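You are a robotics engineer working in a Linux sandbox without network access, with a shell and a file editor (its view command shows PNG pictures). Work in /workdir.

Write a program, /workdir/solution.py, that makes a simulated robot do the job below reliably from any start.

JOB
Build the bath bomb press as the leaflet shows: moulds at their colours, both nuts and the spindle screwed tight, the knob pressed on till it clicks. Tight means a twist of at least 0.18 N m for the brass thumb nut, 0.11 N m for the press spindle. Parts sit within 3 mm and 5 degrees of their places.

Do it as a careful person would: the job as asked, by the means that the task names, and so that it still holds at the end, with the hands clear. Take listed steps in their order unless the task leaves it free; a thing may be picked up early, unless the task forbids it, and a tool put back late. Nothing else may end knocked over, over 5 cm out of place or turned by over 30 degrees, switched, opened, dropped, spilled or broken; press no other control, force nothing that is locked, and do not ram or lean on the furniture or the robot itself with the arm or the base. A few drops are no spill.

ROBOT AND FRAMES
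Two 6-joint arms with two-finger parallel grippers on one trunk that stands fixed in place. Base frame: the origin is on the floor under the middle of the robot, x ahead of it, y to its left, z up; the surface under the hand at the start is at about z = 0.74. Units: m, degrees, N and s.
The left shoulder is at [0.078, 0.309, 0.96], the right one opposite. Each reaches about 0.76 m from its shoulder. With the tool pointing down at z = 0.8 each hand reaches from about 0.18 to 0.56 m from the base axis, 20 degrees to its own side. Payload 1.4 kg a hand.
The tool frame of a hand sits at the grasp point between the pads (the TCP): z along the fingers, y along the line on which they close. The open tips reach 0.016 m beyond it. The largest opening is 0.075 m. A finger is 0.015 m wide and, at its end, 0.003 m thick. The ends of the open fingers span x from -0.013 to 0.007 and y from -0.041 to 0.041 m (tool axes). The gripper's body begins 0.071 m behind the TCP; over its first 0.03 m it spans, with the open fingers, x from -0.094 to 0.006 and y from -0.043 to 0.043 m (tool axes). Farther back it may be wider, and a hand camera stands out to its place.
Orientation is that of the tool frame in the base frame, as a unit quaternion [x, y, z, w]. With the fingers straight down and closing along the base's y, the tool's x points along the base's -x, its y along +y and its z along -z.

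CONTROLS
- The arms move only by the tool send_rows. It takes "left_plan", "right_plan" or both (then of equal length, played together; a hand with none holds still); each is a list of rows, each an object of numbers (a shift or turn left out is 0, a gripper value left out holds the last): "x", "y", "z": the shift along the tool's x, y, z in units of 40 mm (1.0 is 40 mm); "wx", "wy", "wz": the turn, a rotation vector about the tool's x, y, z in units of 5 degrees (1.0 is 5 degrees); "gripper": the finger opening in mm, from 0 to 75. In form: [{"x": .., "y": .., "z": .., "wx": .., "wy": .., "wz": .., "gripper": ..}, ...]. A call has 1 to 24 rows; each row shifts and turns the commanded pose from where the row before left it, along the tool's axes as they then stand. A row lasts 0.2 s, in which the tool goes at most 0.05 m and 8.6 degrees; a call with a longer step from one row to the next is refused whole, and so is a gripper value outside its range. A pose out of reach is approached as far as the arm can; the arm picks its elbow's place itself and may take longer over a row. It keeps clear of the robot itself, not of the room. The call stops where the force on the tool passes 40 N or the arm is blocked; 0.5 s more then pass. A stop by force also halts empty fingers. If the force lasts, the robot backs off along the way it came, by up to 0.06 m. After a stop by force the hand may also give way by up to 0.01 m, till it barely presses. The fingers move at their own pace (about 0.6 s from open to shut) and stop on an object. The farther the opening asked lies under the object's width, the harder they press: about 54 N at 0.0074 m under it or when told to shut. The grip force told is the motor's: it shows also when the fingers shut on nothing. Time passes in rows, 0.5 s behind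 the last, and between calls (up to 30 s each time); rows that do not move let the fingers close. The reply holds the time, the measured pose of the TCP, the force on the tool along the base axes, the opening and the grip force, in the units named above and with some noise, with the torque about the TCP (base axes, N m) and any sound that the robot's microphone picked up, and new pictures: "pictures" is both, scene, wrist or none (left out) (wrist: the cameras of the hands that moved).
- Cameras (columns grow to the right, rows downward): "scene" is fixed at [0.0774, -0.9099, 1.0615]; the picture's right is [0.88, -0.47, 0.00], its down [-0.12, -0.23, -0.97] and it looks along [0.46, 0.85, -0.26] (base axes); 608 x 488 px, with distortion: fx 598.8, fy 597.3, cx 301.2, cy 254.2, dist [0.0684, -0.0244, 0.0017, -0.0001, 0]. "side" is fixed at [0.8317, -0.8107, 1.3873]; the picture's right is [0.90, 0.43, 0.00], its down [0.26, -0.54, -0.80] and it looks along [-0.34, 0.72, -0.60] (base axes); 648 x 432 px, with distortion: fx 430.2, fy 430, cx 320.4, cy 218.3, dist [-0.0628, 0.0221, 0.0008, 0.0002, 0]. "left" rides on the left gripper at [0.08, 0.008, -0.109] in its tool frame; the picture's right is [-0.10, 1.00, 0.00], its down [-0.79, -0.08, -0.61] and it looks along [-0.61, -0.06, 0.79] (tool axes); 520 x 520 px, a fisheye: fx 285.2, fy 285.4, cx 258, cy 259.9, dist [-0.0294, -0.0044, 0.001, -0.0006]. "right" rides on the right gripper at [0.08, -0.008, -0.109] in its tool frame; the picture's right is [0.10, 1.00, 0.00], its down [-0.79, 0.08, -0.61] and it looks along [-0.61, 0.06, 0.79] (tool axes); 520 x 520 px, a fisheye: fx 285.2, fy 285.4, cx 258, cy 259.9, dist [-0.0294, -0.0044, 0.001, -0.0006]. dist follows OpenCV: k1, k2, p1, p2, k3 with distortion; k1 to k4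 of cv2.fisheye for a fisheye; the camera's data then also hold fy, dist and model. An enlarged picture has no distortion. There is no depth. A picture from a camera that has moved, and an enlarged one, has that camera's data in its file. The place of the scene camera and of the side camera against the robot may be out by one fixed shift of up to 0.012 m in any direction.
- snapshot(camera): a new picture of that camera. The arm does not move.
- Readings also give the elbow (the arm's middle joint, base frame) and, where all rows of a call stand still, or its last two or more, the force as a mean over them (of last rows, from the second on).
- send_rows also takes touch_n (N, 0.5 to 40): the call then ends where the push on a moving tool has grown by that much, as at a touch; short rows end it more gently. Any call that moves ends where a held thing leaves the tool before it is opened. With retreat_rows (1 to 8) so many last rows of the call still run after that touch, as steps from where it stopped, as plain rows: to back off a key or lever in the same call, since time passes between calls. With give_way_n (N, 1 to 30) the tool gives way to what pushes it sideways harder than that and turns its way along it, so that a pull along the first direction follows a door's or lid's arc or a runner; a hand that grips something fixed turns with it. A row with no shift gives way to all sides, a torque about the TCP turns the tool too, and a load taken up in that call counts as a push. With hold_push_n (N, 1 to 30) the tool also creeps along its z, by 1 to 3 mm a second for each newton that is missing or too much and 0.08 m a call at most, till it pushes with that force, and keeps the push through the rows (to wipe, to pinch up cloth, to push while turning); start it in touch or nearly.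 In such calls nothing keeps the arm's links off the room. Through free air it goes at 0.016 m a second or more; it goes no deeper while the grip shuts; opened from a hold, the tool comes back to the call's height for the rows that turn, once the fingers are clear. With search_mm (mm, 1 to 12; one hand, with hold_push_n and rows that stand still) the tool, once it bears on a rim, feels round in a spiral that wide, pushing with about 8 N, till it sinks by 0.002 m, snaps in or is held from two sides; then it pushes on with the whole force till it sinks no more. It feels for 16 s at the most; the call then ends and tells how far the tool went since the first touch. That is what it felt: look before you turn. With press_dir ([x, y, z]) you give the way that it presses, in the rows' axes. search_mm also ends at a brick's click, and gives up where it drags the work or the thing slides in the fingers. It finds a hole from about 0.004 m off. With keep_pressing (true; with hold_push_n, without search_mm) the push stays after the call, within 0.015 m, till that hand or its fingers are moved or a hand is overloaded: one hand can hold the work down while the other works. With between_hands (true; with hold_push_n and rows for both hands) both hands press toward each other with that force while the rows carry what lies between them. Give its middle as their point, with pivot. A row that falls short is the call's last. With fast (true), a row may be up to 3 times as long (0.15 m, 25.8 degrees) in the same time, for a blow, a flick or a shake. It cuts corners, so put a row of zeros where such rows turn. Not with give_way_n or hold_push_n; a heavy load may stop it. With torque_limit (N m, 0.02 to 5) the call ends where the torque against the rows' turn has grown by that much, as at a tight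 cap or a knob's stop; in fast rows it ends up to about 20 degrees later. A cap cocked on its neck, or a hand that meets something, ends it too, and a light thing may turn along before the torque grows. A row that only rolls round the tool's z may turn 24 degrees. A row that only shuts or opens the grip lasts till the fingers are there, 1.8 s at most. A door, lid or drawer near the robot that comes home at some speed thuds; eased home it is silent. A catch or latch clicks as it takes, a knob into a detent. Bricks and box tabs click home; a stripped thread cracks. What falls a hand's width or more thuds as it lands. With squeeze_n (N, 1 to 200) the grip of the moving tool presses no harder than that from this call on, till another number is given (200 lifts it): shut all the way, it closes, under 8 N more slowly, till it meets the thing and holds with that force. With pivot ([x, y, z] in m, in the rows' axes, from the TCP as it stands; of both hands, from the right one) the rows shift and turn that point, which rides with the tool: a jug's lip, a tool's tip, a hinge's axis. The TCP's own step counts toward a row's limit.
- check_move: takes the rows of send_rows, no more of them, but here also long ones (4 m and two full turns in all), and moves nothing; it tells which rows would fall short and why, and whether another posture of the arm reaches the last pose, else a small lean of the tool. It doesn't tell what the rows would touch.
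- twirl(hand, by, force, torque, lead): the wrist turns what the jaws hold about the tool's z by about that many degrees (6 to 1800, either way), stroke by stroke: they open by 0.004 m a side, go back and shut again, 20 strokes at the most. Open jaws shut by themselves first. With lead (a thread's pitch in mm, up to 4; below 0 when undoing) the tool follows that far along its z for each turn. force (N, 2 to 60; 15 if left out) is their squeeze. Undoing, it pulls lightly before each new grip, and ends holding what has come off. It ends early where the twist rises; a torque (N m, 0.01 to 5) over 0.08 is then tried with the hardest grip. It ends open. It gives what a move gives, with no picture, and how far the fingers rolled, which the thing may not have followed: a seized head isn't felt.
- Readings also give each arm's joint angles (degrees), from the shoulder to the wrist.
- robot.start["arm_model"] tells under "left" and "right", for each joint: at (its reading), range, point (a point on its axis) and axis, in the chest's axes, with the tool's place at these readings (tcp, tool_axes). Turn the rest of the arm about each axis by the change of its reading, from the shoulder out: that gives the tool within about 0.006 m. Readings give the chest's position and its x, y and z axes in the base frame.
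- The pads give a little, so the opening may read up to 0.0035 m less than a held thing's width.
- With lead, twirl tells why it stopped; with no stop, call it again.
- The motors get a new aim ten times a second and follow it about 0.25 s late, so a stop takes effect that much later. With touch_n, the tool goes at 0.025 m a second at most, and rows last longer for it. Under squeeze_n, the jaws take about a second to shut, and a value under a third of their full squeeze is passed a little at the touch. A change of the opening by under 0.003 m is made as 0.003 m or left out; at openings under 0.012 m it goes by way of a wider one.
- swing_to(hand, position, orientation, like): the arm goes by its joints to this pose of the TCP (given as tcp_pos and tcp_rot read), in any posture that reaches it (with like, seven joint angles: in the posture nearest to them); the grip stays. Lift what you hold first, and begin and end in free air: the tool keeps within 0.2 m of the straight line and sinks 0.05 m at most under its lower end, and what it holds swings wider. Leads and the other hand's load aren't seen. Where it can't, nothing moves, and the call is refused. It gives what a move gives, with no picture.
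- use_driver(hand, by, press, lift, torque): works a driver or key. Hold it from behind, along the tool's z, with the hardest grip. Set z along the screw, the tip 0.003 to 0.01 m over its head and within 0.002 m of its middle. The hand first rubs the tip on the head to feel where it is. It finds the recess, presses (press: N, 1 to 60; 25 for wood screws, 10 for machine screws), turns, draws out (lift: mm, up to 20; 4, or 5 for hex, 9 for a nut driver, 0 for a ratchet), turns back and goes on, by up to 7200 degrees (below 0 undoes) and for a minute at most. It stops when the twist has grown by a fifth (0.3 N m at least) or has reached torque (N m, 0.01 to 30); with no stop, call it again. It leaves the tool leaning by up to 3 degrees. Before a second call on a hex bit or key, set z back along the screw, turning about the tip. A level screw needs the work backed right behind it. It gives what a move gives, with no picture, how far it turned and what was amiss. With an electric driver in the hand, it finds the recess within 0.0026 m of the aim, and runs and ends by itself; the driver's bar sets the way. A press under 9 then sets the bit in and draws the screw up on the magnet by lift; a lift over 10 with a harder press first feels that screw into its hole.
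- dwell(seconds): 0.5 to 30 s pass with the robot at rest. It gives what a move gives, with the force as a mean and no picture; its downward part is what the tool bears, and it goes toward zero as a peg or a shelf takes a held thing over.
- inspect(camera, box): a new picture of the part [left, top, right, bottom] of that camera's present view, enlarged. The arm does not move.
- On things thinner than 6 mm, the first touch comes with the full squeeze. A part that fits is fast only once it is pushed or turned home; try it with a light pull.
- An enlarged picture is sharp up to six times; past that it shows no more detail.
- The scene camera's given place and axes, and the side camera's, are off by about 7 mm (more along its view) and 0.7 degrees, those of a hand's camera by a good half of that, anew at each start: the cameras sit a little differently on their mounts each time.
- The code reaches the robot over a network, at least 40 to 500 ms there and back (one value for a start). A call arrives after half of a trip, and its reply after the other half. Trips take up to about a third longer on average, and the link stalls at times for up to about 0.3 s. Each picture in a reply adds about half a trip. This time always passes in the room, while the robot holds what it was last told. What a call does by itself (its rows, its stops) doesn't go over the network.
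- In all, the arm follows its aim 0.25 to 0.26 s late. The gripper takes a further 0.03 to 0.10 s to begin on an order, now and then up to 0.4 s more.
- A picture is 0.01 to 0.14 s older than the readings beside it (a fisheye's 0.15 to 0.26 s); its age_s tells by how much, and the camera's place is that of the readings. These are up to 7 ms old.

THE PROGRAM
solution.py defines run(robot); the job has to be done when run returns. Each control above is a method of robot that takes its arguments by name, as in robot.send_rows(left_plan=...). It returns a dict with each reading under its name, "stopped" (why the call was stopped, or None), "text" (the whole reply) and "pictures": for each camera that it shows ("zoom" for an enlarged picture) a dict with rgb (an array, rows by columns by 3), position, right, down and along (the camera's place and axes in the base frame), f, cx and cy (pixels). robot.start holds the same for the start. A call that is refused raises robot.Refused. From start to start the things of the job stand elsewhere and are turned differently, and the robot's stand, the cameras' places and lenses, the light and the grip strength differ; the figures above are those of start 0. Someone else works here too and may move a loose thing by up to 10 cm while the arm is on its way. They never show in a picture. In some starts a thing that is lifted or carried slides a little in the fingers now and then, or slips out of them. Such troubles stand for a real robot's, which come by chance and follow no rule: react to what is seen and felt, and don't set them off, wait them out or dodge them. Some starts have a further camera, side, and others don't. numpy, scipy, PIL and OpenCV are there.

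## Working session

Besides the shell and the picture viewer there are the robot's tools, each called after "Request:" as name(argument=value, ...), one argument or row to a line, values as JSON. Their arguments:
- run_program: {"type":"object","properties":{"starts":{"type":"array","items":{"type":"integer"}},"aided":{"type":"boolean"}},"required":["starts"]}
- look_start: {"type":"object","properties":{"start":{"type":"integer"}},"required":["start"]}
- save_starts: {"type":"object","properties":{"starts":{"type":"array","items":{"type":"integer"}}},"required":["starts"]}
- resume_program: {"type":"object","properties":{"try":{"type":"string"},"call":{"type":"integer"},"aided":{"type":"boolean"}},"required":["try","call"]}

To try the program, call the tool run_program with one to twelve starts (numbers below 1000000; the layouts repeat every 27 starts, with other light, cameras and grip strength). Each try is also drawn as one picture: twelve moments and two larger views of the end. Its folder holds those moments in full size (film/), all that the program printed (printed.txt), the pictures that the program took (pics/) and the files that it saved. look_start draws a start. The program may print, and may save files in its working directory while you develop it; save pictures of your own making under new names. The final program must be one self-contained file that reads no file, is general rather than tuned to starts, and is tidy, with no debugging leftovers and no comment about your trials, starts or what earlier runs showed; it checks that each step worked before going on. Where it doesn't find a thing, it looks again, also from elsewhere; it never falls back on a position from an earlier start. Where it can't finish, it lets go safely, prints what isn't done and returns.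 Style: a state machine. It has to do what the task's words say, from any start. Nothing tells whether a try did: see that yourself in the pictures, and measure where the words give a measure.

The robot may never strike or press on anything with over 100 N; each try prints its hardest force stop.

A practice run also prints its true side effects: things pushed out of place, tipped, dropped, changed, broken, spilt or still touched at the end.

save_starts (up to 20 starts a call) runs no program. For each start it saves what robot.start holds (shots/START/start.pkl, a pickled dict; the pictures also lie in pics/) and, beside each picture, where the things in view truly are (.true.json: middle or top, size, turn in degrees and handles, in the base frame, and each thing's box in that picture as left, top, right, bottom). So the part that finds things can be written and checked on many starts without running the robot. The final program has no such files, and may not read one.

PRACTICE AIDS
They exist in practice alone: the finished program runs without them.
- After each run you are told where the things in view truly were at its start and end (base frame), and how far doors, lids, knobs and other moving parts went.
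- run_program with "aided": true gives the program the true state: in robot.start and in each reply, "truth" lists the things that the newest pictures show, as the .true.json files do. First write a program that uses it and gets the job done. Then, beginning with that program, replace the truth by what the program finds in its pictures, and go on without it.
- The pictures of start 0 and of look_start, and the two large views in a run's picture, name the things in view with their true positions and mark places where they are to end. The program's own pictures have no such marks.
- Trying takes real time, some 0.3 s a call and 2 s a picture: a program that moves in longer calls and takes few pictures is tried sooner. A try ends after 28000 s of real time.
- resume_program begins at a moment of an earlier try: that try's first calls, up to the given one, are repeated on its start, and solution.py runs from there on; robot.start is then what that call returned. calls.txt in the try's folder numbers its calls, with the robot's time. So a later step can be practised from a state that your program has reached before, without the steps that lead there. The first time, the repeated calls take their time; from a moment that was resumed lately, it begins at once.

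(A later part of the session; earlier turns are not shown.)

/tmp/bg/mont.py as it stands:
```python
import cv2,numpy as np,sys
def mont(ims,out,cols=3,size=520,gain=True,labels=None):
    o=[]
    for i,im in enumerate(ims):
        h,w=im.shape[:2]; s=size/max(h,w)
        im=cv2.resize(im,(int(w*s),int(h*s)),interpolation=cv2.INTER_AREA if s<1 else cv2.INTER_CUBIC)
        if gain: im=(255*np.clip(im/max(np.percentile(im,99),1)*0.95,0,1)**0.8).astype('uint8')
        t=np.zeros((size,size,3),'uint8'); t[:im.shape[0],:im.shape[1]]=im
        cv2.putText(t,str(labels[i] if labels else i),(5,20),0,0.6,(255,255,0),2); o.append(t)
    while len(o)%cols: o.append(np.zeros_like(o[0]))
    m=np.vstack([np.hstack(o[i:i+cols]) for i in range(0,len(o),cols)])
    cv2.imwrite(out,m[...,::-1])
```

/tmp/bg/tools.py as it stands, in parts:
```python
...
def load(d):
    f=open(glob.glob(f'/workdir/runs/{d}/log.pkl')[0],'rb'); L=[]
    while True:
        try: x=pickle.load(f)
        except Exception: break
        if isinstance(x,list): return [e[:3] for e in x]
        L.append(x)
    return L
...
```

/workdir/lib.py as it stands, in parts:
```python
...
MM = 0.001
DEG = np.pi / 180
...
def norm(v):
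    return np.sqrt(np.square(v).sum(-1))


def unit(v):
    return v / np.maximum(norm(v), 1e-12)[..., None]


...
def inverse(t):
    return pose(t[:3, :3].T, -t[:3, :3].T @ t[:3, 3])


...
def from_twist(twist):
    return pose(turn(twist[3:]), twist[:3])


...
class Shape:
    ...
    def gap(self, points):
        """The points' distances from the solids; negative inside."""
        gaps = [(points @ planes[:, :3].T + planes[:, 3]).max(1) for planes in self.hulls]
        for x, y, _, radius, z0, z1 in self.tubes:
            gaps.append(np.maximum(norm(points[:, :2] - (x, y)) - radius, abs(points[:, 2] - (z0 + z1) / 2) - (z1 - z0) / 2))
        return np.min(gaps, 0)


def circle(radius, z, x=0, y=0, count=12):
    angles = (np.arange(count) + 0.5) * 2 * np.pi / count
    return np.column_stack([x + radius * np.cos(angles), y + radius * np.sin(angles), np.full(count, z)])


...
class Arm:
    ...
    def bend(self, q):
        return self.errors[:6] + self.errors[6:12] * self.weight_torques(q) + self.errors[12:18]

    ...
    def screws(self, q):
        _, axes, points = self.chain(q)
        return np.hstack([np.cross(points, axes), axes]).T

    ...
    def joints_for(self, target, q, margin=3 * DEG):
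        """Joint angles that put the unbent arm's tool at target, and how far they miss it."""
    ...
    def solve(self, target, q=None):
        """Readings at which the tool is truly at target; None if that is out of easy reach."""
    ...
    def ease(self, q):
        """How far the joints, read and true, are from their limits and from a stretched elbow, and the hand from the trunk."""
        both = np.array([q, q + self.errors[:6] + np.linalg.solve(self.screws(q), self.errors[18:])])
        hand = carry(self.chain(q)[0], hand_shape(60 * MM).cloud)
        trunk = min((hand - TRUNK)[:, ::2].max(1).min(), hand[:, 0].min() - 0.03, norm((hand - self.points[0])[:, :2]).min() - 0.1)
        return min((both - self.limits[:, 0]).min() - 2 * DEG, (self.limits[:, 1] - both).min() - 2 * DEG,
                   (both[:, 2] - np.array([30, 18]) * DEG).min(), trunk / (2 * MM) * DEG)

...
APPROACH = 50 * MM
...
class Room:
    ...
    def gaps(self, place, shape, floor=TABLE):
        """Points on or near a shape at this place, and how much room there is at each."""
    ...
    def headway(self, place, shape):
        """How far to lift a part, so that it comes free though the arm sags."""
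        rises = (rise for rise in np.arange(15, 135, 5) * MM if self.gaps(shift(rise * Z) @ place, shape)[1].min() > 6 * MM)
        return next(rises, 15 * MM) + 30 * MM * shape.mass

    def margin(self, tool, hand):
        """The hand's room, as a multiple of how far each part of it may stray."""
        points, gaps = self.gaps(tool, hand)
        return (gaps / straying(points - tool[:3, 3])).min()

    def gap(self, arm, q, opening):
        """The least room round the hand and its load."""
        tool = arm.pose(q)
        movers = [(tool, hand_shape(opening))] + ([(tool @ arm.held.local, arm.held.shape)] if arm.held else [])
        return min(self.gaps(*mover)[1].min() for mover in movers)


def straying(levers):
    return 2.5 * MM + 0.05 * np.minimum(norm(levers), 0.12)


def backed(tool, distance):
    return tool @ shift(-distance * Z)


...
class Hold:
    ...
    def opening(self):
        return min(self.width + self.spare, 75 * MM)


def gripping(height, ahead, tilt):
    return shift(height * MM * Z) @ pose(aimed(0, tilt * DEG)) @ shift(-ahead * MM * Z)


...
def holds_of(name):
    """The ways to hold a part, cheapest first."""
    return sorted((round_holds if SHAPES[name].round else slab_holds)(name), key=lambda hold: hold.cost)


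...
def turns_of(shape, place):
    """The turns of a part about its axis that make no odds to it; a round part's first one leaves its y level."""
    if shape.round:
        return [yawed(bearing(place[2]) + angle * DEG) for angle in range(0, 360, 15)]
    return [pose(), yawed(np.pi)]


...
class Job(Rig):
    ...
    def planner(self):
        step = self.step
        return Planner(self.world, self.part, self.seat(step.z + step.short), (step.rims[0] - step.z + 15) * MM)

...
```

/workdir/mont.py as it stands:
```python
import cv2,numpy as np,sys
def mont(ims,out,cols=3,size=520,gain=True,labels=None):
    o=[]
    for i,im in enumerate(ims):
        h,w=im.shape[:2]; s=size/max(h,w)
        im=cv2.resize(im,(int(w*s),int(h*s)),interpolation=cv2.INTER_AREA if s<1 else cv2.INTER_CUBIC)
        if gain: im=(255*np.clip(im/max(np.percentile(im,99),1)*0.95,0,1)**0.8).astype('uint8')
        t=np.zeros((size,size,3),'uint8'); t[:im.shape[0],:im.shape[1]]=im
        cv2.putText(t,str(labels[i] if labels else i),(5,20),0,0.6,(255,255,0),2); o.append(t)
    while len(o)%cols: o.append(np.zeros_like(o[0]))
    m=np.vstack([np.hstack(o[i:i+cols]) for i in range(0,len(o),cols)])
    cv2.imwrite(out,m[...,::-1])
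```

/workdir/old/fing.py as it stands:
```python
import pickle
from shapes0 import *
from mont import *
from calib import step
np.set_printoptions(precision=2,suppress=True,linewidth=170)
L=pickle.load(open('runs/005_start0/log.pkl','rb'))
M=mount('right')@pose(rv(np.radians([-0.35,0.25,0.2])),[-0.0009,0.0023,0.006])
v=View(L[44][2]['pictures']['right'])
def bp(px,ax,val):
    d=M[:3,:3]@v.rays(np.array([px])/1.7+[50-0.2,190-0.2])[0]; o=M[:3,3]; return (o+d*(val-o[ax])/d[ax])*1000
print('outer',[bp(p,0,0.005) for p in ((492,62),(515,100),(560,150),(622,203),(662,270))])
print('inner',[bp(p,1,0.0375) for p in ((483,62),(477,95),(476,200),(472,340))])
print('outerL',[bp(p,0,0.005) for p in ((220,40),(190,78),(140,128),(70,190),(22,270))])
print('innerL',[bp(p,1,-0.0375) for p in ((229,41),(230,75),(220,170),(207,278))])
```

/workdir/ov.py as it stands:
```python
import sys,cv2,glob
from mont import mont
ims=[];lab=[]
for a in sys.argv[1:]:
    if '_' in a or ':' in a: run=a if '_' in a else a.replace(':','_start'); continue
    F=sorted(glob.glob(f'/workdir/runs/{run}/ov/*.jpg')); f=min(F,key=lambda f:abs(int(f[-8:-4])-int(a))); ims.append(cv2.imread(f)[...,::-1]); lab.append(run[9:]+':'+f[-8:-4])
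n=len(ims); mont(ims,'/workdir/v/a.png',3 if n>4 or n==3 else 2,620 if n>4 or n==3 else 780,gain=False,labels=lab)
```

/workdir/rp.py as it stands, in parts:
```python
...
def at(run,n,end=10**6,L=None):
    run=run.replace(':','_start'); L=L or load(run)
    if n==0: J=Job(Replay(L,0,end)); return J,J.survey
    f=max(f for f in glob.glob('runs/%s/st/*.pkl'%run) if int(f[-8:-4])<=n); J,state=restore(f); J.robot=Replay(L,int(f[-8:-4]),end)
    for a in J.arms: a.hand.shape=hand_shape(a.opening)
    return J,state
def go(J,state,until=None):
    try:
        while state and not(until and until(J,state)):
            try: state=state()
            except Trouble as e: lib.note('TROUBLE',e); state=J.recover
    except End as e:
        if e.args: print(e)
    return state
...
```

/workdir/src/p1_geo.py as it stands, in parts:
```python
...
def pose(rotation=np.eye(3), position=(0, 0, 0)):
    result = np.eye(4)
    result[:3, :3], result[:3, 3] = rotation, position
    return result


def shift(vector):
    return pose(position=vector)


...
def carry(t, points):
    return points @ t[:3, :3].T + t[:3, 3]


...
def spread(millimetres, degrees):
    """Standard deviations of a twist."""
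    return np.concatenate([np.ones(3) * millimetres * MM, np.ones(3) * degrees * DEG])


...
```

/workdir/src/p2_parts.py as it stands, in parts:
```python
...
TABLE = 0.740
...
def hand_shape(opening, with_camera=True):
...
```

```bash
cd /workdir; cat > t57.py <<'E'
from rp import *
import sys
run,n=sys.argv[1].rsplit(':',1); J,state=at(run,int(n)); lib.note=lambda *a:None
state=go(J,state,lambda J,s:s.__name__=="plan")
P=J.planner(); place=J.part.pose(); rise=P.room.headway(place,P.shape); print(place.round(3),rise,J.right.errors[:6]/DEG,J.right.errors[18:]/spread(1,1))
res=[]
arm=J.right
for hold in holds_of(J.part.name):
    for spin in turns_of(P.shape,place):
        tool=place@spin@hold.tool
        if tool[2,2]>-0.2 or abs(tool[2,1])>0.3: continue
        hand=hand_shape(hold.opening())
        q=None;w=[]
        for each in (tool,backed(tool,APPROACH),shift(rise*Z)@tool):
            q=arm.solve(each,q)
            w.append(-9 if q is None else (arm.ease(q)/DEG-3)/4)
        m=P.room.margin(tool,hand)
        print(round(hold.cost,2),tool[:3,2].round(2),tool[:3,0].round(2),np.round(w,1),round(m,2),round((carry(tool,hand.cloud)[:,2].min()-TABLE)/MM,1)) if abs(tool[2,1])<0.1 and tool[0,2]>0.1 else None
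E
./py t57.py 028:100:662; cat src/p1_geo.py | sed -n 1,80p
```

```text
[[-0.02 -0.32 -0.95  0.76]
 [ 0.01 -0.95  0.32 -0.54]
 [-1.    0.    0.03  0.75]
 [ 0.    0.    0.    1.  ]] 0.018 [-0.01 -0.1   0.38 -2.36  0.65  0.69] [ 4.53  0.33 -0.57 -0.02 -0.88  0.09]
0.15 [ 0.91 -0.31 -0.28] [ 0.27 -0.09  0.96] [-9 -9 -9] -7.24 -58.2
0.15 [ 0.91 -0.31 -0.28] [-0.27  0.09 -0.96] [7.5 8.8 7.9] -6.91 -58.8
0.2 [ 0.88 -0.3  -0.37] [ 0.35 -0.12  0.93] [-9 -9 -9] -6.22 -49.9
0.2 [ 0.88 -0.3  -0.37] [-0.35  0.12 -0.93] [ 6.5 11.3  6.9] -5.49 -46.7
0.25 [ 0.85 -0.29 -0.45] [ 0.42 -0.14  0.9 ] [-9 -9 -9] -5.14 -41.2
0.25 [ 0.85 -0.29 -0.45] [-0.42  0.14 -0.9 ] [ 5.1 11.   5.3] -4.02 -34.2
0.3 [ 0.81 -0.27 -0.52] [ 0.49 -0.17  0.85] [-9 -9 -9] -4.0 -32.1
0.3 [ 0.81 -0.27 -0.52] [-0.49  0.17 -0.85] [2.8 9.4 3.1] -2.51 -21.3
0.35 [ 0.76 -0.26 -0.59] [ 0.56 -0.19  0.8 ] [-9 -9 -9] -2.82 -22.7
0.35 [ 0.76 -0.26 -0.59] [-0.56  0.19 -0.8 ] [-9.   7.2 -9. ] -0.96 -8.2
0.4 [ 0.71 -0.24 -0.66] [ 0.63 -0.21  0.75] [-9 -9 -9] -1.61 -12.9
0.4 [ 0.71 -0.24 -0.66] [-0.63  0.21 -0.75] [-9.   4.1 -9. ] -0.5 3.7
0.45 [ 0.65 -0.22 -0.72] [ 0.69 -0.23  0.69] [-9 -9 -9] -0.37 -3.0
0.45 [ 0.65 -0.22 -0.72] [-0.69  0.23 -0.69] [-9 -9 -9] -0.5 3.7
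0.45 [ 0.91 -0.31 -0.28] [ 0.27 -0.09  0.96] [-9 -9 -9] -7.14 -57.3
0.45 [ 0.91 -0.31 -0.28] [-0.27  0.09 -0.96] [7.9 8.7 8.3] -6.81 -57.9
0.5 [ 0.59 -0.2  -0.78] [ 0.74 -0.25  0.62] [-9 -9 -9] -0.15 5.6
0.5 [ 0.88 -0.3  -0.37] [ 0.35 -0.12  0.93] [-9 -9 -9] -6.08 -48.8
0.5 [ 0.88 -0.3  -0.37] [-0.35  0.12 -0.93] [ 6.9 11.2  7.3] -5.36 -45.6
0.5 [ 0.59 -0.2  -0.78] [-0.74  0.25 -0.62] [-9 -9 -9] -0.5 3.8
0.55 [ 0.52 -0.18 -0.83] [ 0.79 -0.27  0.55] [-9 -9 -9] 0.63 5.9
0.55 [ 0.85 -0.29 -0.45] [ 0.42 -0.14  0.9 ] [-9 -9 -9] -4.97 -39.9
0.55 [ 0.85 -0.29 -0.45] [-0.42  0.14 -0.9 ] [ 5.5 11.3  5.8] -3.86 -32.8
0.55 [ 0.52 -0.18 -0.83] [-0.79  0.27 -0.55] [-9 -9 -9] 0.47 4.0
0.6 [ 0.45 -0.15 -0.88] [ 0.83 -0.28  0.48] [-9 -9 -9] 1.52 6.3
0.6 [ 0.45 -0.15 -0.88] [-0.83  0.28 -0.48] [-9 -9 -9] 1.09 4.3
0.6 [ 0.81 -0.27 -0.52] [ 0.49 -0.17  0.85] [-9 -9 -9] -3.8 -30.5
0.6 [ 0.81 -0.27 -0.52] [-0.49  0.17 -0.85] [3.4 9.7 3.6] -2.32 -19.7
0.65 [ 0.38 -0.13 -0.92] [ 0.87 -0.29  0.4 ] [-9 -9 -9] 1.73 6.7
0.65 [ 0.38 -0.13 -0.92] [-0.87  0.29 -0.4 ] [-9 -9 -9] 1.17 4.6
0.65 [ 0.76 -0.26 -0.59] [ 0.56 -0.19  0.8 ] [-9 -9 -9] -2.6 -20.9
0.65 [ 0.76 -0.26 -0.59] [-0.56  0.19 -0.8 ] [-9.   7.5 -9. ] -0.75 -6.4
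0.7 [ 0.3  -0.1  -0.95] [ 0.9  -0.3   0.32] [-9 -9 -9] 1.85 7.1
0.7 [ 0.71 -0.24 -0.66] [ 0.63 -0.21  0.75] [-9 -9 -9] -1.36 -10.9
0.7 [ 0.71 -0.24 -0.66] [-0.63  0.21 -0.75] [-9.   4.5 -9. ] -0.5 5.7
0.7 [ 0.3  -0.1  -0.95] [-0.9   0.3  -0.32] [-9 -9 -9] 1.26 5.0
0.75 [ 0.22 -0.08 -0.97] [ 0.92 -0.31  0.23] [-9 -9 -9] 1.98 7.6
0.75 [ 0.65 -0.22 -0.72] [ 0.69 -0.23  0.69] [-9 -9 -9] -0.6 -0.8
0.75 [ 0.65 -0.22 -0.72] [-0.69  0.23 -0.69] [-9 -9 -9] -0.5 5.9
0.75 [ 0.22 -0.08 -0.97] [-0.92  0.31 -0.23] [-9 -9 -9] 1.38 5.4
0.8 [ 0.14 -0.05 -0.99] [ 0.94 -0.32  0.15] [-9 -9 -9] 2.03 8.0
0.8 [ 0.59 -0.2  -0.78] [ 0.74 -0.25  0.62] [-9 -9 -9] -0.06 8.0
0.8 [ 0.59 -0.2  -0.78] [-0.74  0.25 -0.62] [-9 -9 -9] -0.5 6.2
0.8 [ 0.14 -0.05 -0.99] [-0.94  0.32 -0.15] [-9 -9 -9] 1.5 5.9
0.85 [ 0.52 -0.18 -0.83] [ 0.79 -0.27  0.55] [-9 -9 -9] 0.85 8.4
0.85 [ 0.52 -0.18 -0.83] [-0.79  0.27 -0.55] [-9 -9 -9] 0.49 6.5
0.9 [ 0.45 -0.15 -0.88] [ 0.83 -0.28  0.48] [-9 -9 -9] 1.72 8.9
0.9 [ 0.45 -0.15 -0.88] [-0.83  0.28 -0.48] [-9 -9 -9] 1.51 6.9
0.95 [ 0.38 -0.13 -0.92] [ 0.87 -0.29  0.4 ] [-9 -9 -9] 2.12 9.4
0.95 [ 0.38 -0.13 -0.92] [-0.87  0.29 -0.4 ] [-9 -9 -9] 1.87 7.3
1.0 [ 0.3  -0.1  -0.95] [ 0.9  -0.3   0.32] [-9 -9 -9] 2.58 10.0
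1.0 [ 0.3  -0.1  -0.95] [-0.9   0.3  -0.32] [-9 -9 -9] 1.99 7.8
1.05 [ 0.22 -0.08 -0.97] [ 0.92 -0.31  0.23] [-9 -9 -9] 2.73 10.6
1.05 [ 0.22 -0.08 -0.97] [-0.92  0.31 -0.23] [-9 -9 -9] 2.12 8.3
1.1 [ 0.14 -0.05 -0.99] [ 0.94 -0.32  0.15] [-9 -9 -9] 2.79 11.0
1.1 [ 0.14 -0.05 -0.99] [-0.94  0.32 -0.15] [-9 -9 -9] 2.26 8.9


# ---------------------------------------------------------------- poses

def norm(v):
    return np.sqrt(np.square(v).sum(-1))


def unit(v):
    return v / np.maximum(norm(v), 1e-12)[..., None]


def skew(v):
    return np.array([[0, -v[2], v[1]], [v[2], 0, -v[0]], [-v[1], v[0], 0]])


def turn(vector):
    angle, k = norm(vector) + 1e-12, skew(vector)
    return np.eye(3) + np.sin(angle) / angle * k + (1 - np.cos(angle)) / angle ** 2 * k @ k


def pose(rotation=np.eye(3), position=(0, 0, 0)):
    result = np.eye(4)
    result[:3, :3], result[:3, 3] = rotation, position
    return result


def shift(vector):
    return pose(position=vector)


def yawed(angle):
    return pose(turn(angle * Z))


def inverse(t):
    return pose(t[:3, :3].T, -t[:3, :3].T @ t[:3, 3])


def carry(t, points):
    return points @ t[:3, :3].T + t[:3, 3]


def from_twist(twist):
    return pose(turn(twist[3:]), twist[:3])


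def to_twist(t):
    return np.concatenate([t[:3, 3], Rotation.from_matrix(t[:3, :3]).as_rotvec()])


def adjoint(t):
    result = np.zeros((6, 6))
    result[:3, :3] = result[3:, 3:] = t[:3, :3]
    result[:3, 3:] = skew(t[:3, 3]) @ t[:3, :3]
    return result


def spread(millimetres, degrees):
    """Standard deviations of a twist."""
    return np.concatenate([np.ones(3) * millimetres * MM, np.ones(3) * degrees * DEG])


def wrap(angle, period=2 * np.pi):
    return (angle + period / 2) % period - period / 2


def bearing(vector):
    return np.arctan2(vector[1], vector[0])


def aimed(heading, tilt=0.0, lean=0.0):
    """Tool axes, fingers down: the camera looks along heading, tilt swings the tips that way."""
    return turn(heading * Z) @ turn(lean * X) @ turn(-tilt * Y) @ np.diag([-1.0, 1.0, -1.0])
```

```bash
cd /workdir; cat > t57.py <<'E'
from rp import *
import sys
run,n=sys.argv[1].rsplit(':',1); J,state=at(run,int(n)); lib.note=lambda *a:None
state=go(J,state,lambda J,s:s.__name__=="plan")
P=J.planner(); place=J.part.pose(); rise=P.room.headway(place,P.shape)
arm=J.right
print(arm.points, arm.limits/DEG, arm.rest/DEG, arm.rest_tool[:3,3])
for hold in holds_of(J.part.name):
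    for spin in turns_of(P.shape,place):
        tool=place@spin@hold.tool
        if tool[2,2]>-0.5 or tool[2,2]<-0.9 or abs(tool[2,1])>0.1 or tool[0,2]<0.1 or tool[2,0]>0: continue
        hand=hand_shape(hold.opening())
        target = inverse(from_twist(arm.errors[18:])) @ tool
        bent, miss = arm.joints_for(target, arm.rest, margin=-5 * DEG)
        q = bent - arm.bend(bent - arm.errors[:6])
        true=q + arm.errors[:6] + np.linalg.solve(arm.screws(q), arm.errors[18:])
        pts,g=P.room.gaps(tool,hand); k=(g/straying(pts-tool[:3,3])).argmin()
        print(round(hold.cost,2),round(np.degrees(np.arccos(-tool[2,2]))),(q/DEG).round(1),(bent/DEG).round(1)[2],(true/DEG).round(1)[2],round(miss/MM,1),round(P.room.margin(tool,hand),2),(carry(inverse(tool),pts[k])/MM).round(),(g[k]/MM).round(1))
E
./py t57.py 028:100:662; ./py ov.py 028:100 35 668 673; grep -n "elbow\|30, 18" -r src | head
```

```text
[[ 0.06 -0.3   0.92]
 [ 0.08 -0.3   0.96]
 [ 0.14 -0.29  1.22]
 [ 0.39 -0.25  1.2 ]
 [ 0.43 -0.24  1.13]
 [ 0.39 -0.25  1.09]] [[-148.  173.]
 [ -88.  118.]
 [   2.  175.]
 [ -88.   88.]
 [   2.  178.]
 [-118.  118.]] [ 9.44 12.97 93.75 73.57 89.8   9.49] [ 0.34 -0.25  0.96]
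0.3 59 [-19.1  79.6  44.4  -0.9  89.4  -0.9] 44.7 52.8 0.0 -2.51 [ 107.   23. -100.] -21.3
0.35 54 [-19.   85.4  28.4  14.2  89.4  -0.9] 28.8 45.4 0.0 -0.96 [ 107.   23. -100.] -8.2
0.4 49 [-19.   89.6  16.5  27.   89.4  -0.9] 16.9 104.6 25.5 -0.5 [  80.  -19. -127.] -4.2
0.45 44 [-19.   90.6  11.8  35.2  89.5  -0.9] 12.2 -111.3 39.3 -0.5 [  91.  -19. -119.] -4.2
0.5 39 [-19.   92.    6.8  43.3  89.5  -0.9] 7.2 -27.4 52.9 -0.5 [ 102.  -19. -111.] -4.2
0.55 34 [-19.   93.8   1.6  50.6  89.5  -0.9] 2.0 -17.9 65.7 0.47 [ 107.  -23. -100.] 4.0
0.6 29 [-19.   94.3  -0.7  55.6  89.5  -0.9] -0.3 -17.0 79.2 1.09 [ 7. 23. 15.] 4.3
0.6 59 [-19.1  78.4  46.5  -1.8  89.4  -0.9] 46.9 54.4 0.0 -2.32 [ 107.   23. -100.] -19.7
0.65 54 [-19.   83.4  32.2  12.5  89.4  -0.9] 32.6 45.8 0.0 -0.75 [ 107.   23. -100.] -6.4
0.7 49 [-19.   88.3  18.6  26.1  89.4  -0.9] 19.0 69.2 23.6 -0.5 [  80.  -19. -124.] -4.2
0.75 44 [-19.   90.3  11.8  35.6  89.5  -0.9] 12.2 -113.1 37.7 -0.5 [  91.  -19. -116.] -4.2
0.8 39 [-19.   91.8   6.7  43.7  89.5  -0.9] 7.1 -27.1 51.4 -0.5 [ 102.  -19. -108.] -4.2
0.85 34 [-19.   93.6   1.4  51.1  89.5  -0.9] 1.8 -17.7 64.4 0.49 [ 107.  -23. -100.] 4.2
0.9 29 [-19.   94.1  -0.8  56.1  89.5  -0.9] -0.4 -17.0 78.2 1.51 [119. -27. -87.] 12.9
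src/p3_arm.py:118:        """How far the joints, read and true, are from their limits and from a stretched elbow, and the hand from the trunk."""
src/p3_arm.py:123:                   (both[:, 2] - np.array([30, 18]) * DEG).min(), trunk / (2 * MM) * DEG)
src/p7_job.py:304:    def elbow_room(self):
src/p7_job.py:310:        arm, part, hold, room = self.arm, self.part, self.hold, self.elbow_room()
src/p7_job.py:324:            if not attempt and self.elbow_room() < min(room - 0.5, 0.6):
src/p7_job.py:325:                note('  replan', round(room, 2), round(self.elbow_room(), 2))  # dev
```

View /workdir/v/a.png

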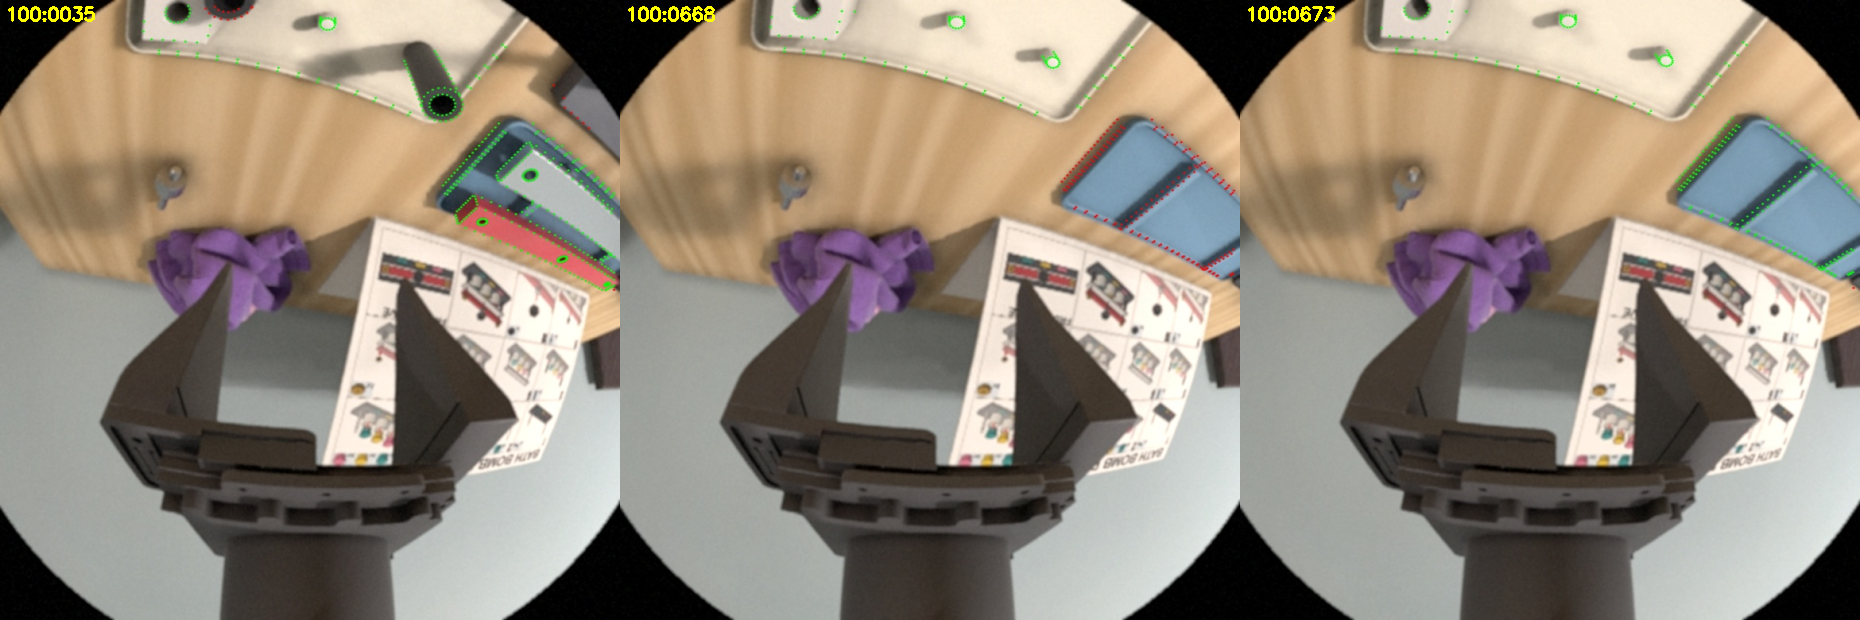

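```bash
cd /workdir; cat > t57.py <<'E'
from rp import *
import sys
run,n=sys.argv[1].rsplit(':',1); J,state=at(run,int(n)); lib.note=lambda *a:None
state=go(J,state,lambda J,s:s.__name__=="plan")
P=J.planner(); place=J.part.pose(); rise=P.room.headway(place,P.shape)
arm=J.right; shape=P.shape
print([(t.name,(t.pose()[:3,3]/MM).round()) for t in J.world.things if t.name in('cream tray','knob')])
res=[]
for height,ahead,width in (46,9.5,28),(46,12.5,28),(49,12.5,28),(56,11,8),(57,12,8):
  for tilt in range(-60,61,5):
    tool0=gripping(height,ahead,tilt); h=hand_shape((width+3)*MM)
    if min(shape.gap(carry(tool0, h.cloud)).min(), h.gap(carry(inverse(tool0), shape.cloud)).min()) <= 0: continue
    for k,spin in enumerate(turns_of(P.shape,place)):
        tool=place@spin@tool0
        if tool[2,2]>-0.2: continue
        hand=hand_shape((width+12)*MM)
        target = inverse(from_twist(arm.errors[18:])) @ tool
        bent, miss = arm.joints_for(target, arm.rest, margin=-5 * DEG)
        if miss>0.3*MM: continue
        q = bent - arm.bend(bent - arm.errors[:6])
        if abs(q[5])>112*DEG: continue
        pts,g=P.room.gaps(tool,hand); m=g/straying(pts-tool[:3,3]); j=m.argmin()
        res.append((m[j],height,ahead,tilt,k*15,round(np.degrees(np.arccos(-tool[2,2]))),(q/DEG).round(),(carry(inverse(tool),pts[j])/MM).round(),(g[j]/MM).round(1)))
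for r in sorted(res,key=lambda r:-r[0])[:40]: print(round(r[0],2),*r[1:])
E
./py t57.py 028:100:662; cat hooks.txt | head -5; ls v | head -50
```

```text
[('knob', array([ 469., -505.,  742.])), ('cream tray', array([ 510., -447.,  740.]))]
-0.31 57 12 -40 15 50 [-15.  89.  19.  25. 102. -10.] [  97.  -23. -100.] -2.7
-0.49 57 12 -40 0 49 [-19.  87.  21.  25.  89.  -1.] [  80.  -19. -109.] -4.2
-0.74 49 12.5 -35 0 54 [-19.  82.  36.  11.  89.  -1.] [ 107.   23. -100.] -6.3
-0.75 46 12.5 -35 0 54 [-19.  83.  32.  12.  89.  -1.] [ 107.   23. -100.] -6.4
-0.75 57 12 -35 0 54 [-19.  78.  43.   7.  89.  -1.] [ 107.   23. -100.] -6.4
-0.93 57 12 -40 345 50 [-23.  90.  16.  26.  77.   8.] [  77.  -14. -112.] -7.9
-0.96 46 9.5 -35 0 54 [-19.  85.  28.  14.  89.  -1.] [ 107.   23. -100.] -8.2
-1.35 49 12.5 -35 345 55 [-23.  83.  35.  10.  78.   9.] [ 107.  -23. -100.] -11.5
-1.35 49 12.5 -35 15 55 [-16.  83.  35.  10. 101. -11.] [ 107.   23. -100.] -11.5
-1.36 46 12.5 -35 345 55 [-23.  85.  31.  12.  78.   9.] [ 107.  -23. -100.] -11.5
-1.36 46 12.5 -35 15 55 [-16.  84.  31.  12. 101. -11.] [ 107.   23. -100.] -11.5
-1.36 57 12 -35 345 55 [-23.  79.  42.   6.  78.   9.] [ 107.  -23. -100.] -11.6
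-1.36 57 12 -35 15 55 [-16.  79.  43.   6. 101. -11.] [ 107.   23. -100.] -11.6
-1.56 46 9.5 -35 345 55 [-22.  87.  27.  14.  78.   9.] [ 107.  -23. -100.] -13.3
-1.56 46 9.5 -35 15 55 [-16.  87.  27.  14. 101. -11.] [ 107.   23. -100.] -13.3
-1.73 49 12.5 -35 330 59 [-26.  86.  32.   8.  67.  20.] [ 107.  -23. -100.] -14.7
-1.73 49 12.5 -35 30 59 [-12.  86.  32.   7. 112. -22.] [ 107.   23. -100.] -14.7
-1.74 57 12 -35 330 59 [-26.  82.  40.   4.  67.  20.] [ 107.  -23. -100.] -14.8
-1.74 57 12 -35 30 59 [-12.  82.  41.   3. 112. -22.] [ 107.   23. -100.] -14.8
-1.74 46 12.5 -35 330 59 [-26.  88.  27.  11.  67.  20.] [ 107.  -23. -100.] -14.8
-1.74 46 12.5 -35 30 59 [-12.  88.  28.  10. 112. -22.] [ 107.   23. -100.] -14.8
-1.86 57 12 -35 45 65 [ -9.  87.  37.  -2. 122. -35.] [ 107.   23. -100.] -15.8
-1.86 57 12 -35 315 65 [-29.  87.  36.  -1.  57.  33.] [ 107.  -23. -100.] -15.8
-1.92 46 9.5 -35 30 59 [-12.  91.  23.  12. 112. -22.] [ 107.   23. -100.] -16.3
-1.92 46 9.5 -35 330 59 [-26.  91.  21.  14.  67.  20.] [ 107.  -23. -100.] -16.3
-2.17 49 12.5 -35 315 65 [-29.  92.  25.   5.  57.  33.] [  7. -23.  15.] -8.5
-2.17 49 12.5 -35 45 65 [-10.  92.  26.   4. 122. -35.] [ 7. 23. 15.] -8.5
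-2.19 46 12.5 -35 45 65 [-10.  96.  18.   8. 122. -35.] [ 7. 23. 15.] -8.6
-2.31 49 12.5 -30 0 59 [-19.  77.  49.  -3.  89.  -1.] [ 107.   23. -100.] -19.7
-2.32 57 12 -30 0 59 [-19.  75.  54.  -6.  89.  -1.] [ 107.   23. -100.] -19.7
-2.32 46 12.5 -30 0 59 [-19.  78.  47.  -2.  89.  -1.] [ 107.   23. -100.] -19.7
-2.51 46 9.5 -30 0 59 [-19.  80.  44.  -1.  89.  -1.] [ 107.   23. -100.] -21.3
-2.87 49 12.5 -30 15 60 [-16.  78.  48.  -4. 100. -12.] [ 107.   23. -100.] -24.4
-2.87 49 12.5 -30 345 60 [-22.  78.  48.  -4.  79.  10.] [ 107.  -23. -100.] -24.4
-2.87 57 12 -30 15 60 [-16.  76.  53.  -7. 100. -12.] [ 107.   23. -100.] -24.4
-2.87 57 12 -30 345 60 [-22.  76.  53.  -6.  79.  10.] [ 107.  -23. -100.] -24.4
-2.88 46 12.5 -30 15 60 [-16.  79.  46.  -3. 100. -12.] [ 107.   23. -100.] -24.4
-2.88 46 12.5 -30 345 60 [-22.  79.  46.  -3.  79.  10.] [ 107.  -23. -100.] -24.4
-2.97 57 12 -30 45 68 [-10.  83.  49. -14. 118. -38.] [ 107.   23. -100.] -25.2
-2.97 57 12 -30 315 68 [-28.  83.  48. -14.  60.  36.] [ 107.  -23. -100.] -25.2
SKIP=('mould','sleeve')
def zoom(J):
    p=SCENE; R=np.array([p[k] for k in('right','down','along')]); d=R@(J.seat(J.step)[:3,3]+0.01*Z-p['position']); u=d[:2]/d[2]*p['f']+(p['cx'],p['cy'])
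    J.call('inspect',camera='scene',box=[int(u[0]-40),int(u[1]-40),int(u[0]+40),int(u[1]+40)])
SCENE={k:v for k,v in zip(('position','right','down','along','f','cx','cy'),(np.array([0.0774,-0.9099,1.0615]),[0.88,-0.47,0],[-0.12,-0.23,-0.97],[0.46,0.85,-0.26],598,301,254))}
a.png
b.png
lay0.png
lay1.png
lay2.png
```

```bash
cd /workdir; cat fing.py | head -40; ls shots | head -40; cat tools.py | head -60
```

```text
import sys
for f in ('p0_head','p1_geo','p2_view','p2_shape','p3_arm'): exec(open(f'/workdir/src/{f}.py').read())
from tools import *
np.set_printoptions(precision=2,suppress=True,linewidth=170)
def given(r,c):
    p=r['pictures'][c]; T=pose(Rotation.from_matrix(np.array([p['right'],p['down'],p['along']]).T).as_matrix(),p['position'])
    return inverse(pose(Rotation.from_quat(r[c+'_tcp_rot']).as_matrix(),r[c+'_tcp_pos']))@T
G=[]
for d in sorted(glob.glob('runs/009*'))+['runs/005_start0','runs/005_start13']:
    L=load(d[5:])
    for side in ('left','right'):
        S=[(i,r) for i,c,r in shots(L) if c==side and side+'_grip_width' in r]
        if '005' in d: S=[s for s in S if s[1][side+'_grip_width']<0.07]+S[:3]
        G.append([d,side,given(S[0][1],side),[(View(r['pictures'][side]),r[side+'_grip_width']) for i,r in S[-7:]]])
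for s in range(1,27):
    r=pickle.load(open(f'shots/{s}/start.pkl','rb'))
    for side in ('left','right'):
        if s!=13: G.append([s,side,given(r,side),[(View(r['pictures'][side]),r[side+'_grip_width'])]])
print(np.std([g[2][:3,3] for g in G if g[1]=='left'],0)*1000, [[w for v,w in g[3]] for g in G if '005' in str(g[0])])
P=np.array([5,3.3,16, 5,6,-4, 5,23,-44, 5,0,16, -6,0,15, -44,0,-41.])
def edges(P,w):
    s=Shape(); P=P.reshape(-1,3)
    for sg in (1,-1):
        Q=(P+[0,w*500,0])*[1,sg,1]
        for (a,b),n in (((0,1),8),((1,2),12),((3,0),2),((3,4),3),((4,5),10)): s.line(Q[a],Q[b],spacing=norm(Q[a]-Q[b])/n)
    return s.edges
mounts=[np.zeros(6) for g in G]; sig=spread(4,0.4)
for k,g in enumerate(G):
    best=(-1,)
    for d in grid(np.arange(-10,11,2),np.arange(-10,11,2),np.arange(-10,11,5)):
        sc=0
        for v,w in g[3][-3:]:
            if not hasattr(v,'g'):
                I=v.light**(0.5/GAMMA); v.g=cv2.GaussianBlur(np.dstack([cv2.Sobel(I.mean(2),5,1,0),cv2.Sobel(I.mean(2),5,0,1)]),(0,0),1.5); v.E=edges(P,w); v.n=v.trace(inverse(g[2]),v.E)[1]
            px=v.project(carry(inverse(g[2]@shift(d*MM)),v.E[:,:3])); sc+=np.sqrt(abs((v.sample(v.g,px)*v.n).sum(1))).mean()
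        if sc>best[0]: best=(sc,d)
    mounts[k][:3]=best[1]*MM
P0=P.copy()
for reach in (4,4,3,3,2,2,1.5,1.5):
    n=18+6*len(G); H=np.zeros((n,n)); b=np.zeros(n); R=[]
0
1
10
11
12
13
14
15
16
17
18
19
2
20
21
22
23
24
25
26
3
4
5
6
7
8
9
import pickle,glob,cv2,numpy as np
from mont import mont
def load(d):
    f=open(glob.glob(f'/workdir/runs/{d}/log.pkl')[0],'rb'); L=[]
    while True:
        try: x=pickle.load(f)
        except Exception: break
        if isinstance(x,list): return [e[:3] for e in x]
        L.append(x)
    return L
def shots(L,cams=('left','right')):
    out=[]; last={}
    for i,(n,k,r) in enumerate(L):
        last={**last,**r}; out+=[(i,c,last) for c in r.get('pictures',{}) if c in cams]
    return out
def overlay(W,v,things=None,sc=1.5):
    import lib
    im=cv2.resize(v.rgb,None,fx=sc,fy=sc,interpolation=cv2.INTER_CUBIC); im=(255*np.clip(im/np.percentile(im,99),0,1)**0.8).astype('uint8'); cam=v.arm.camera.pose()
    for t in things or W.things+[v.arm.hand]:
        Z=lib.inverse(cam)@t.pose(); h=t is v.arm.hand
        e=lib.visible(v,t.shape,Z,[] if h else v.screens+W.screens(cam,t),h)[0]
        col=(0,255,0) if t.fit and t.fit.merit()>0.4 else (255,0,0)
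        for u in v.project(lib.carry(Z,e[:,:3])): cv2.circle(im,tuple(int(x) for x in ((u+0.5)*sc-0.5)*16),12,col,-1,cv2.LINE_AA,4)
    return im
np.set_printoptions(precision=2,suppress=True,linewidth=190)
KIND={'press base':'base','mould sleeve':'sleeve','stop tube':'tube','brass thumb nut':'nut','wide press plate':'plate','red head bar':'bar'}
def truth_poses(start):
    from truth import things
    from lib import turn,pose,Z,DEG
    O=[]
    for t in things(start%27):
        k=KIND.get(t['name'],t['name']); R=turn(Z*(t['yaw']+90)*DEG) if k in('base','plate','bar') else np.eye(3)
        p=np.array([*t['centre'][:2],t['foot_top_z'][0]])
        if k=='base': p+=R@[0.0055,0,0.019]
        O.append((k,pose(R,p)))
    return sorted(O,key=lambda o:o[0]!='base')
def replay_truth(d,extra=()):
    """views with camera poses in the true frame"""
    import lib
    L=load(d); W=lib.World(L[0][2]); V=[]
    for k,T in truth_poses(int(d.split('start')[1])):
        W.things.append(W.enrol(lib.Body(k,lib.SHAPES[k],None,T),lib.spread((0.4,0.4,0.15),(0.05,0.05,0.3 if k in('base','plate','bar') else 0))))
    last=L[0][2]
    for i,(n,k,r) in enumerate(L):
        if 'left_tcp_pos' in r: last=r
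        for c,p in r.get('pictures',{}).items():
            side=k.get('camera') if c=='zoom' else c
            if side not in('left','right') or i==0: continue
            for a in W.arms: a.read(last)
            v=lib.View(p); a=W.arms[side=='right']; W.absorb(v,a,{}); v.eye=a.camera.pose(); v.i=i; v.fits=[(t,t.fit) for t in W.things if t.fit]; V.append(v)
    return W,V
def rays(v,uv):
    d=(np.asarray(uv,float)-v.centre)/v.focal
    if v.fisheye is None: return np.concatenate([d,np.ones_like(d[...,:1])],-1)
    r=np.linalg.norm(d,axis=-1,keepdims=True)+1e-9; t=r.copy()
    for _ in range(6): t=r/np.polyval([*v.fisheye[::-1],1],t*t)
    return np.concatenate([d/r*np.sin(t),np.cos(t)],-1)
def hit(v,uv,val,ax=2):
    d=rays(v,uv)@v.eye[:3,:3].T; o=v.eye[:3,3]; return o+d*((val-o[ax])/d[...,ax])[...,None]
def ortho(v,x0,x1,y0,y1,z,res=0.0005):
```

```bash
cd /workdir; cat > t58.py <<'E'
from rp import *
ims=[];lab=[]
for s in range(27):
    r=pickle.load(open(f'shots/{s}/start.pkl','rb'))
    T=pose(Rotation.from_quat(r['right_tcp_rot']).as_matrix(),r['right_tcp_pos'])
    for c in ('scene','side'):
        if c not in r['pictures']: continue
        p=r['pictures'][c]; R=np.array([p[k] for k in('right','down','along')])
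        def pr(P):
            d=(carry(T,np.array(P)*MM)-p['position'])@R.T; return d[...,:2]/d[...,2:]*p['f']+(p['cx'],p['cy'])
        u=pr([60,0,-100]); d=np.array(p['position'])-T[:3,3]; side=abs(unit(d)@T[:3,1])
        h,w=p['rgb'].shape[:2]
        if side>0.8 and 50<u[0]<w-50 and 30<u[1]<h-50:
            half=0.075*p['f']/norm(d); k=600/(2*half)
            M=np.array([[k,0,300-k*u[0]],[0,k,300-k*u[1]]]); im=cv2.warpAffine(p['rgb'],M,(600,600),flags=cv2.INTER_CUBIC)
            im=(255*np.clip(im/np.percentile(im,90),0,1)**0.5).astype('uint8')
            for y in (-23,23):
                q=pr([[69,y,-139],[107,y,-139],[107,y,-100],[69,y,-100]])@M[:,:2].T+M[:,2]; cv2.polylines(im,[q.astype('int32')],True,(0,255,0),1)
            q=pr([80,-8,-109])@M[:,:2].T+M[:,2]; cv2.circle(im,tuple(q.astype(int)),3,(255,0,0),-1)
            ims.append((side,im,f'{s} {c} {side:.2f}'))
ims=sorted(ims,key=lambda a:-a[0])[:6]
mont([i[1] for i in ims],'v/a.png',3,600,gain=False,labels=[i[2] for i in ims])
E
./py t58.py
```

```text
(no output)
```

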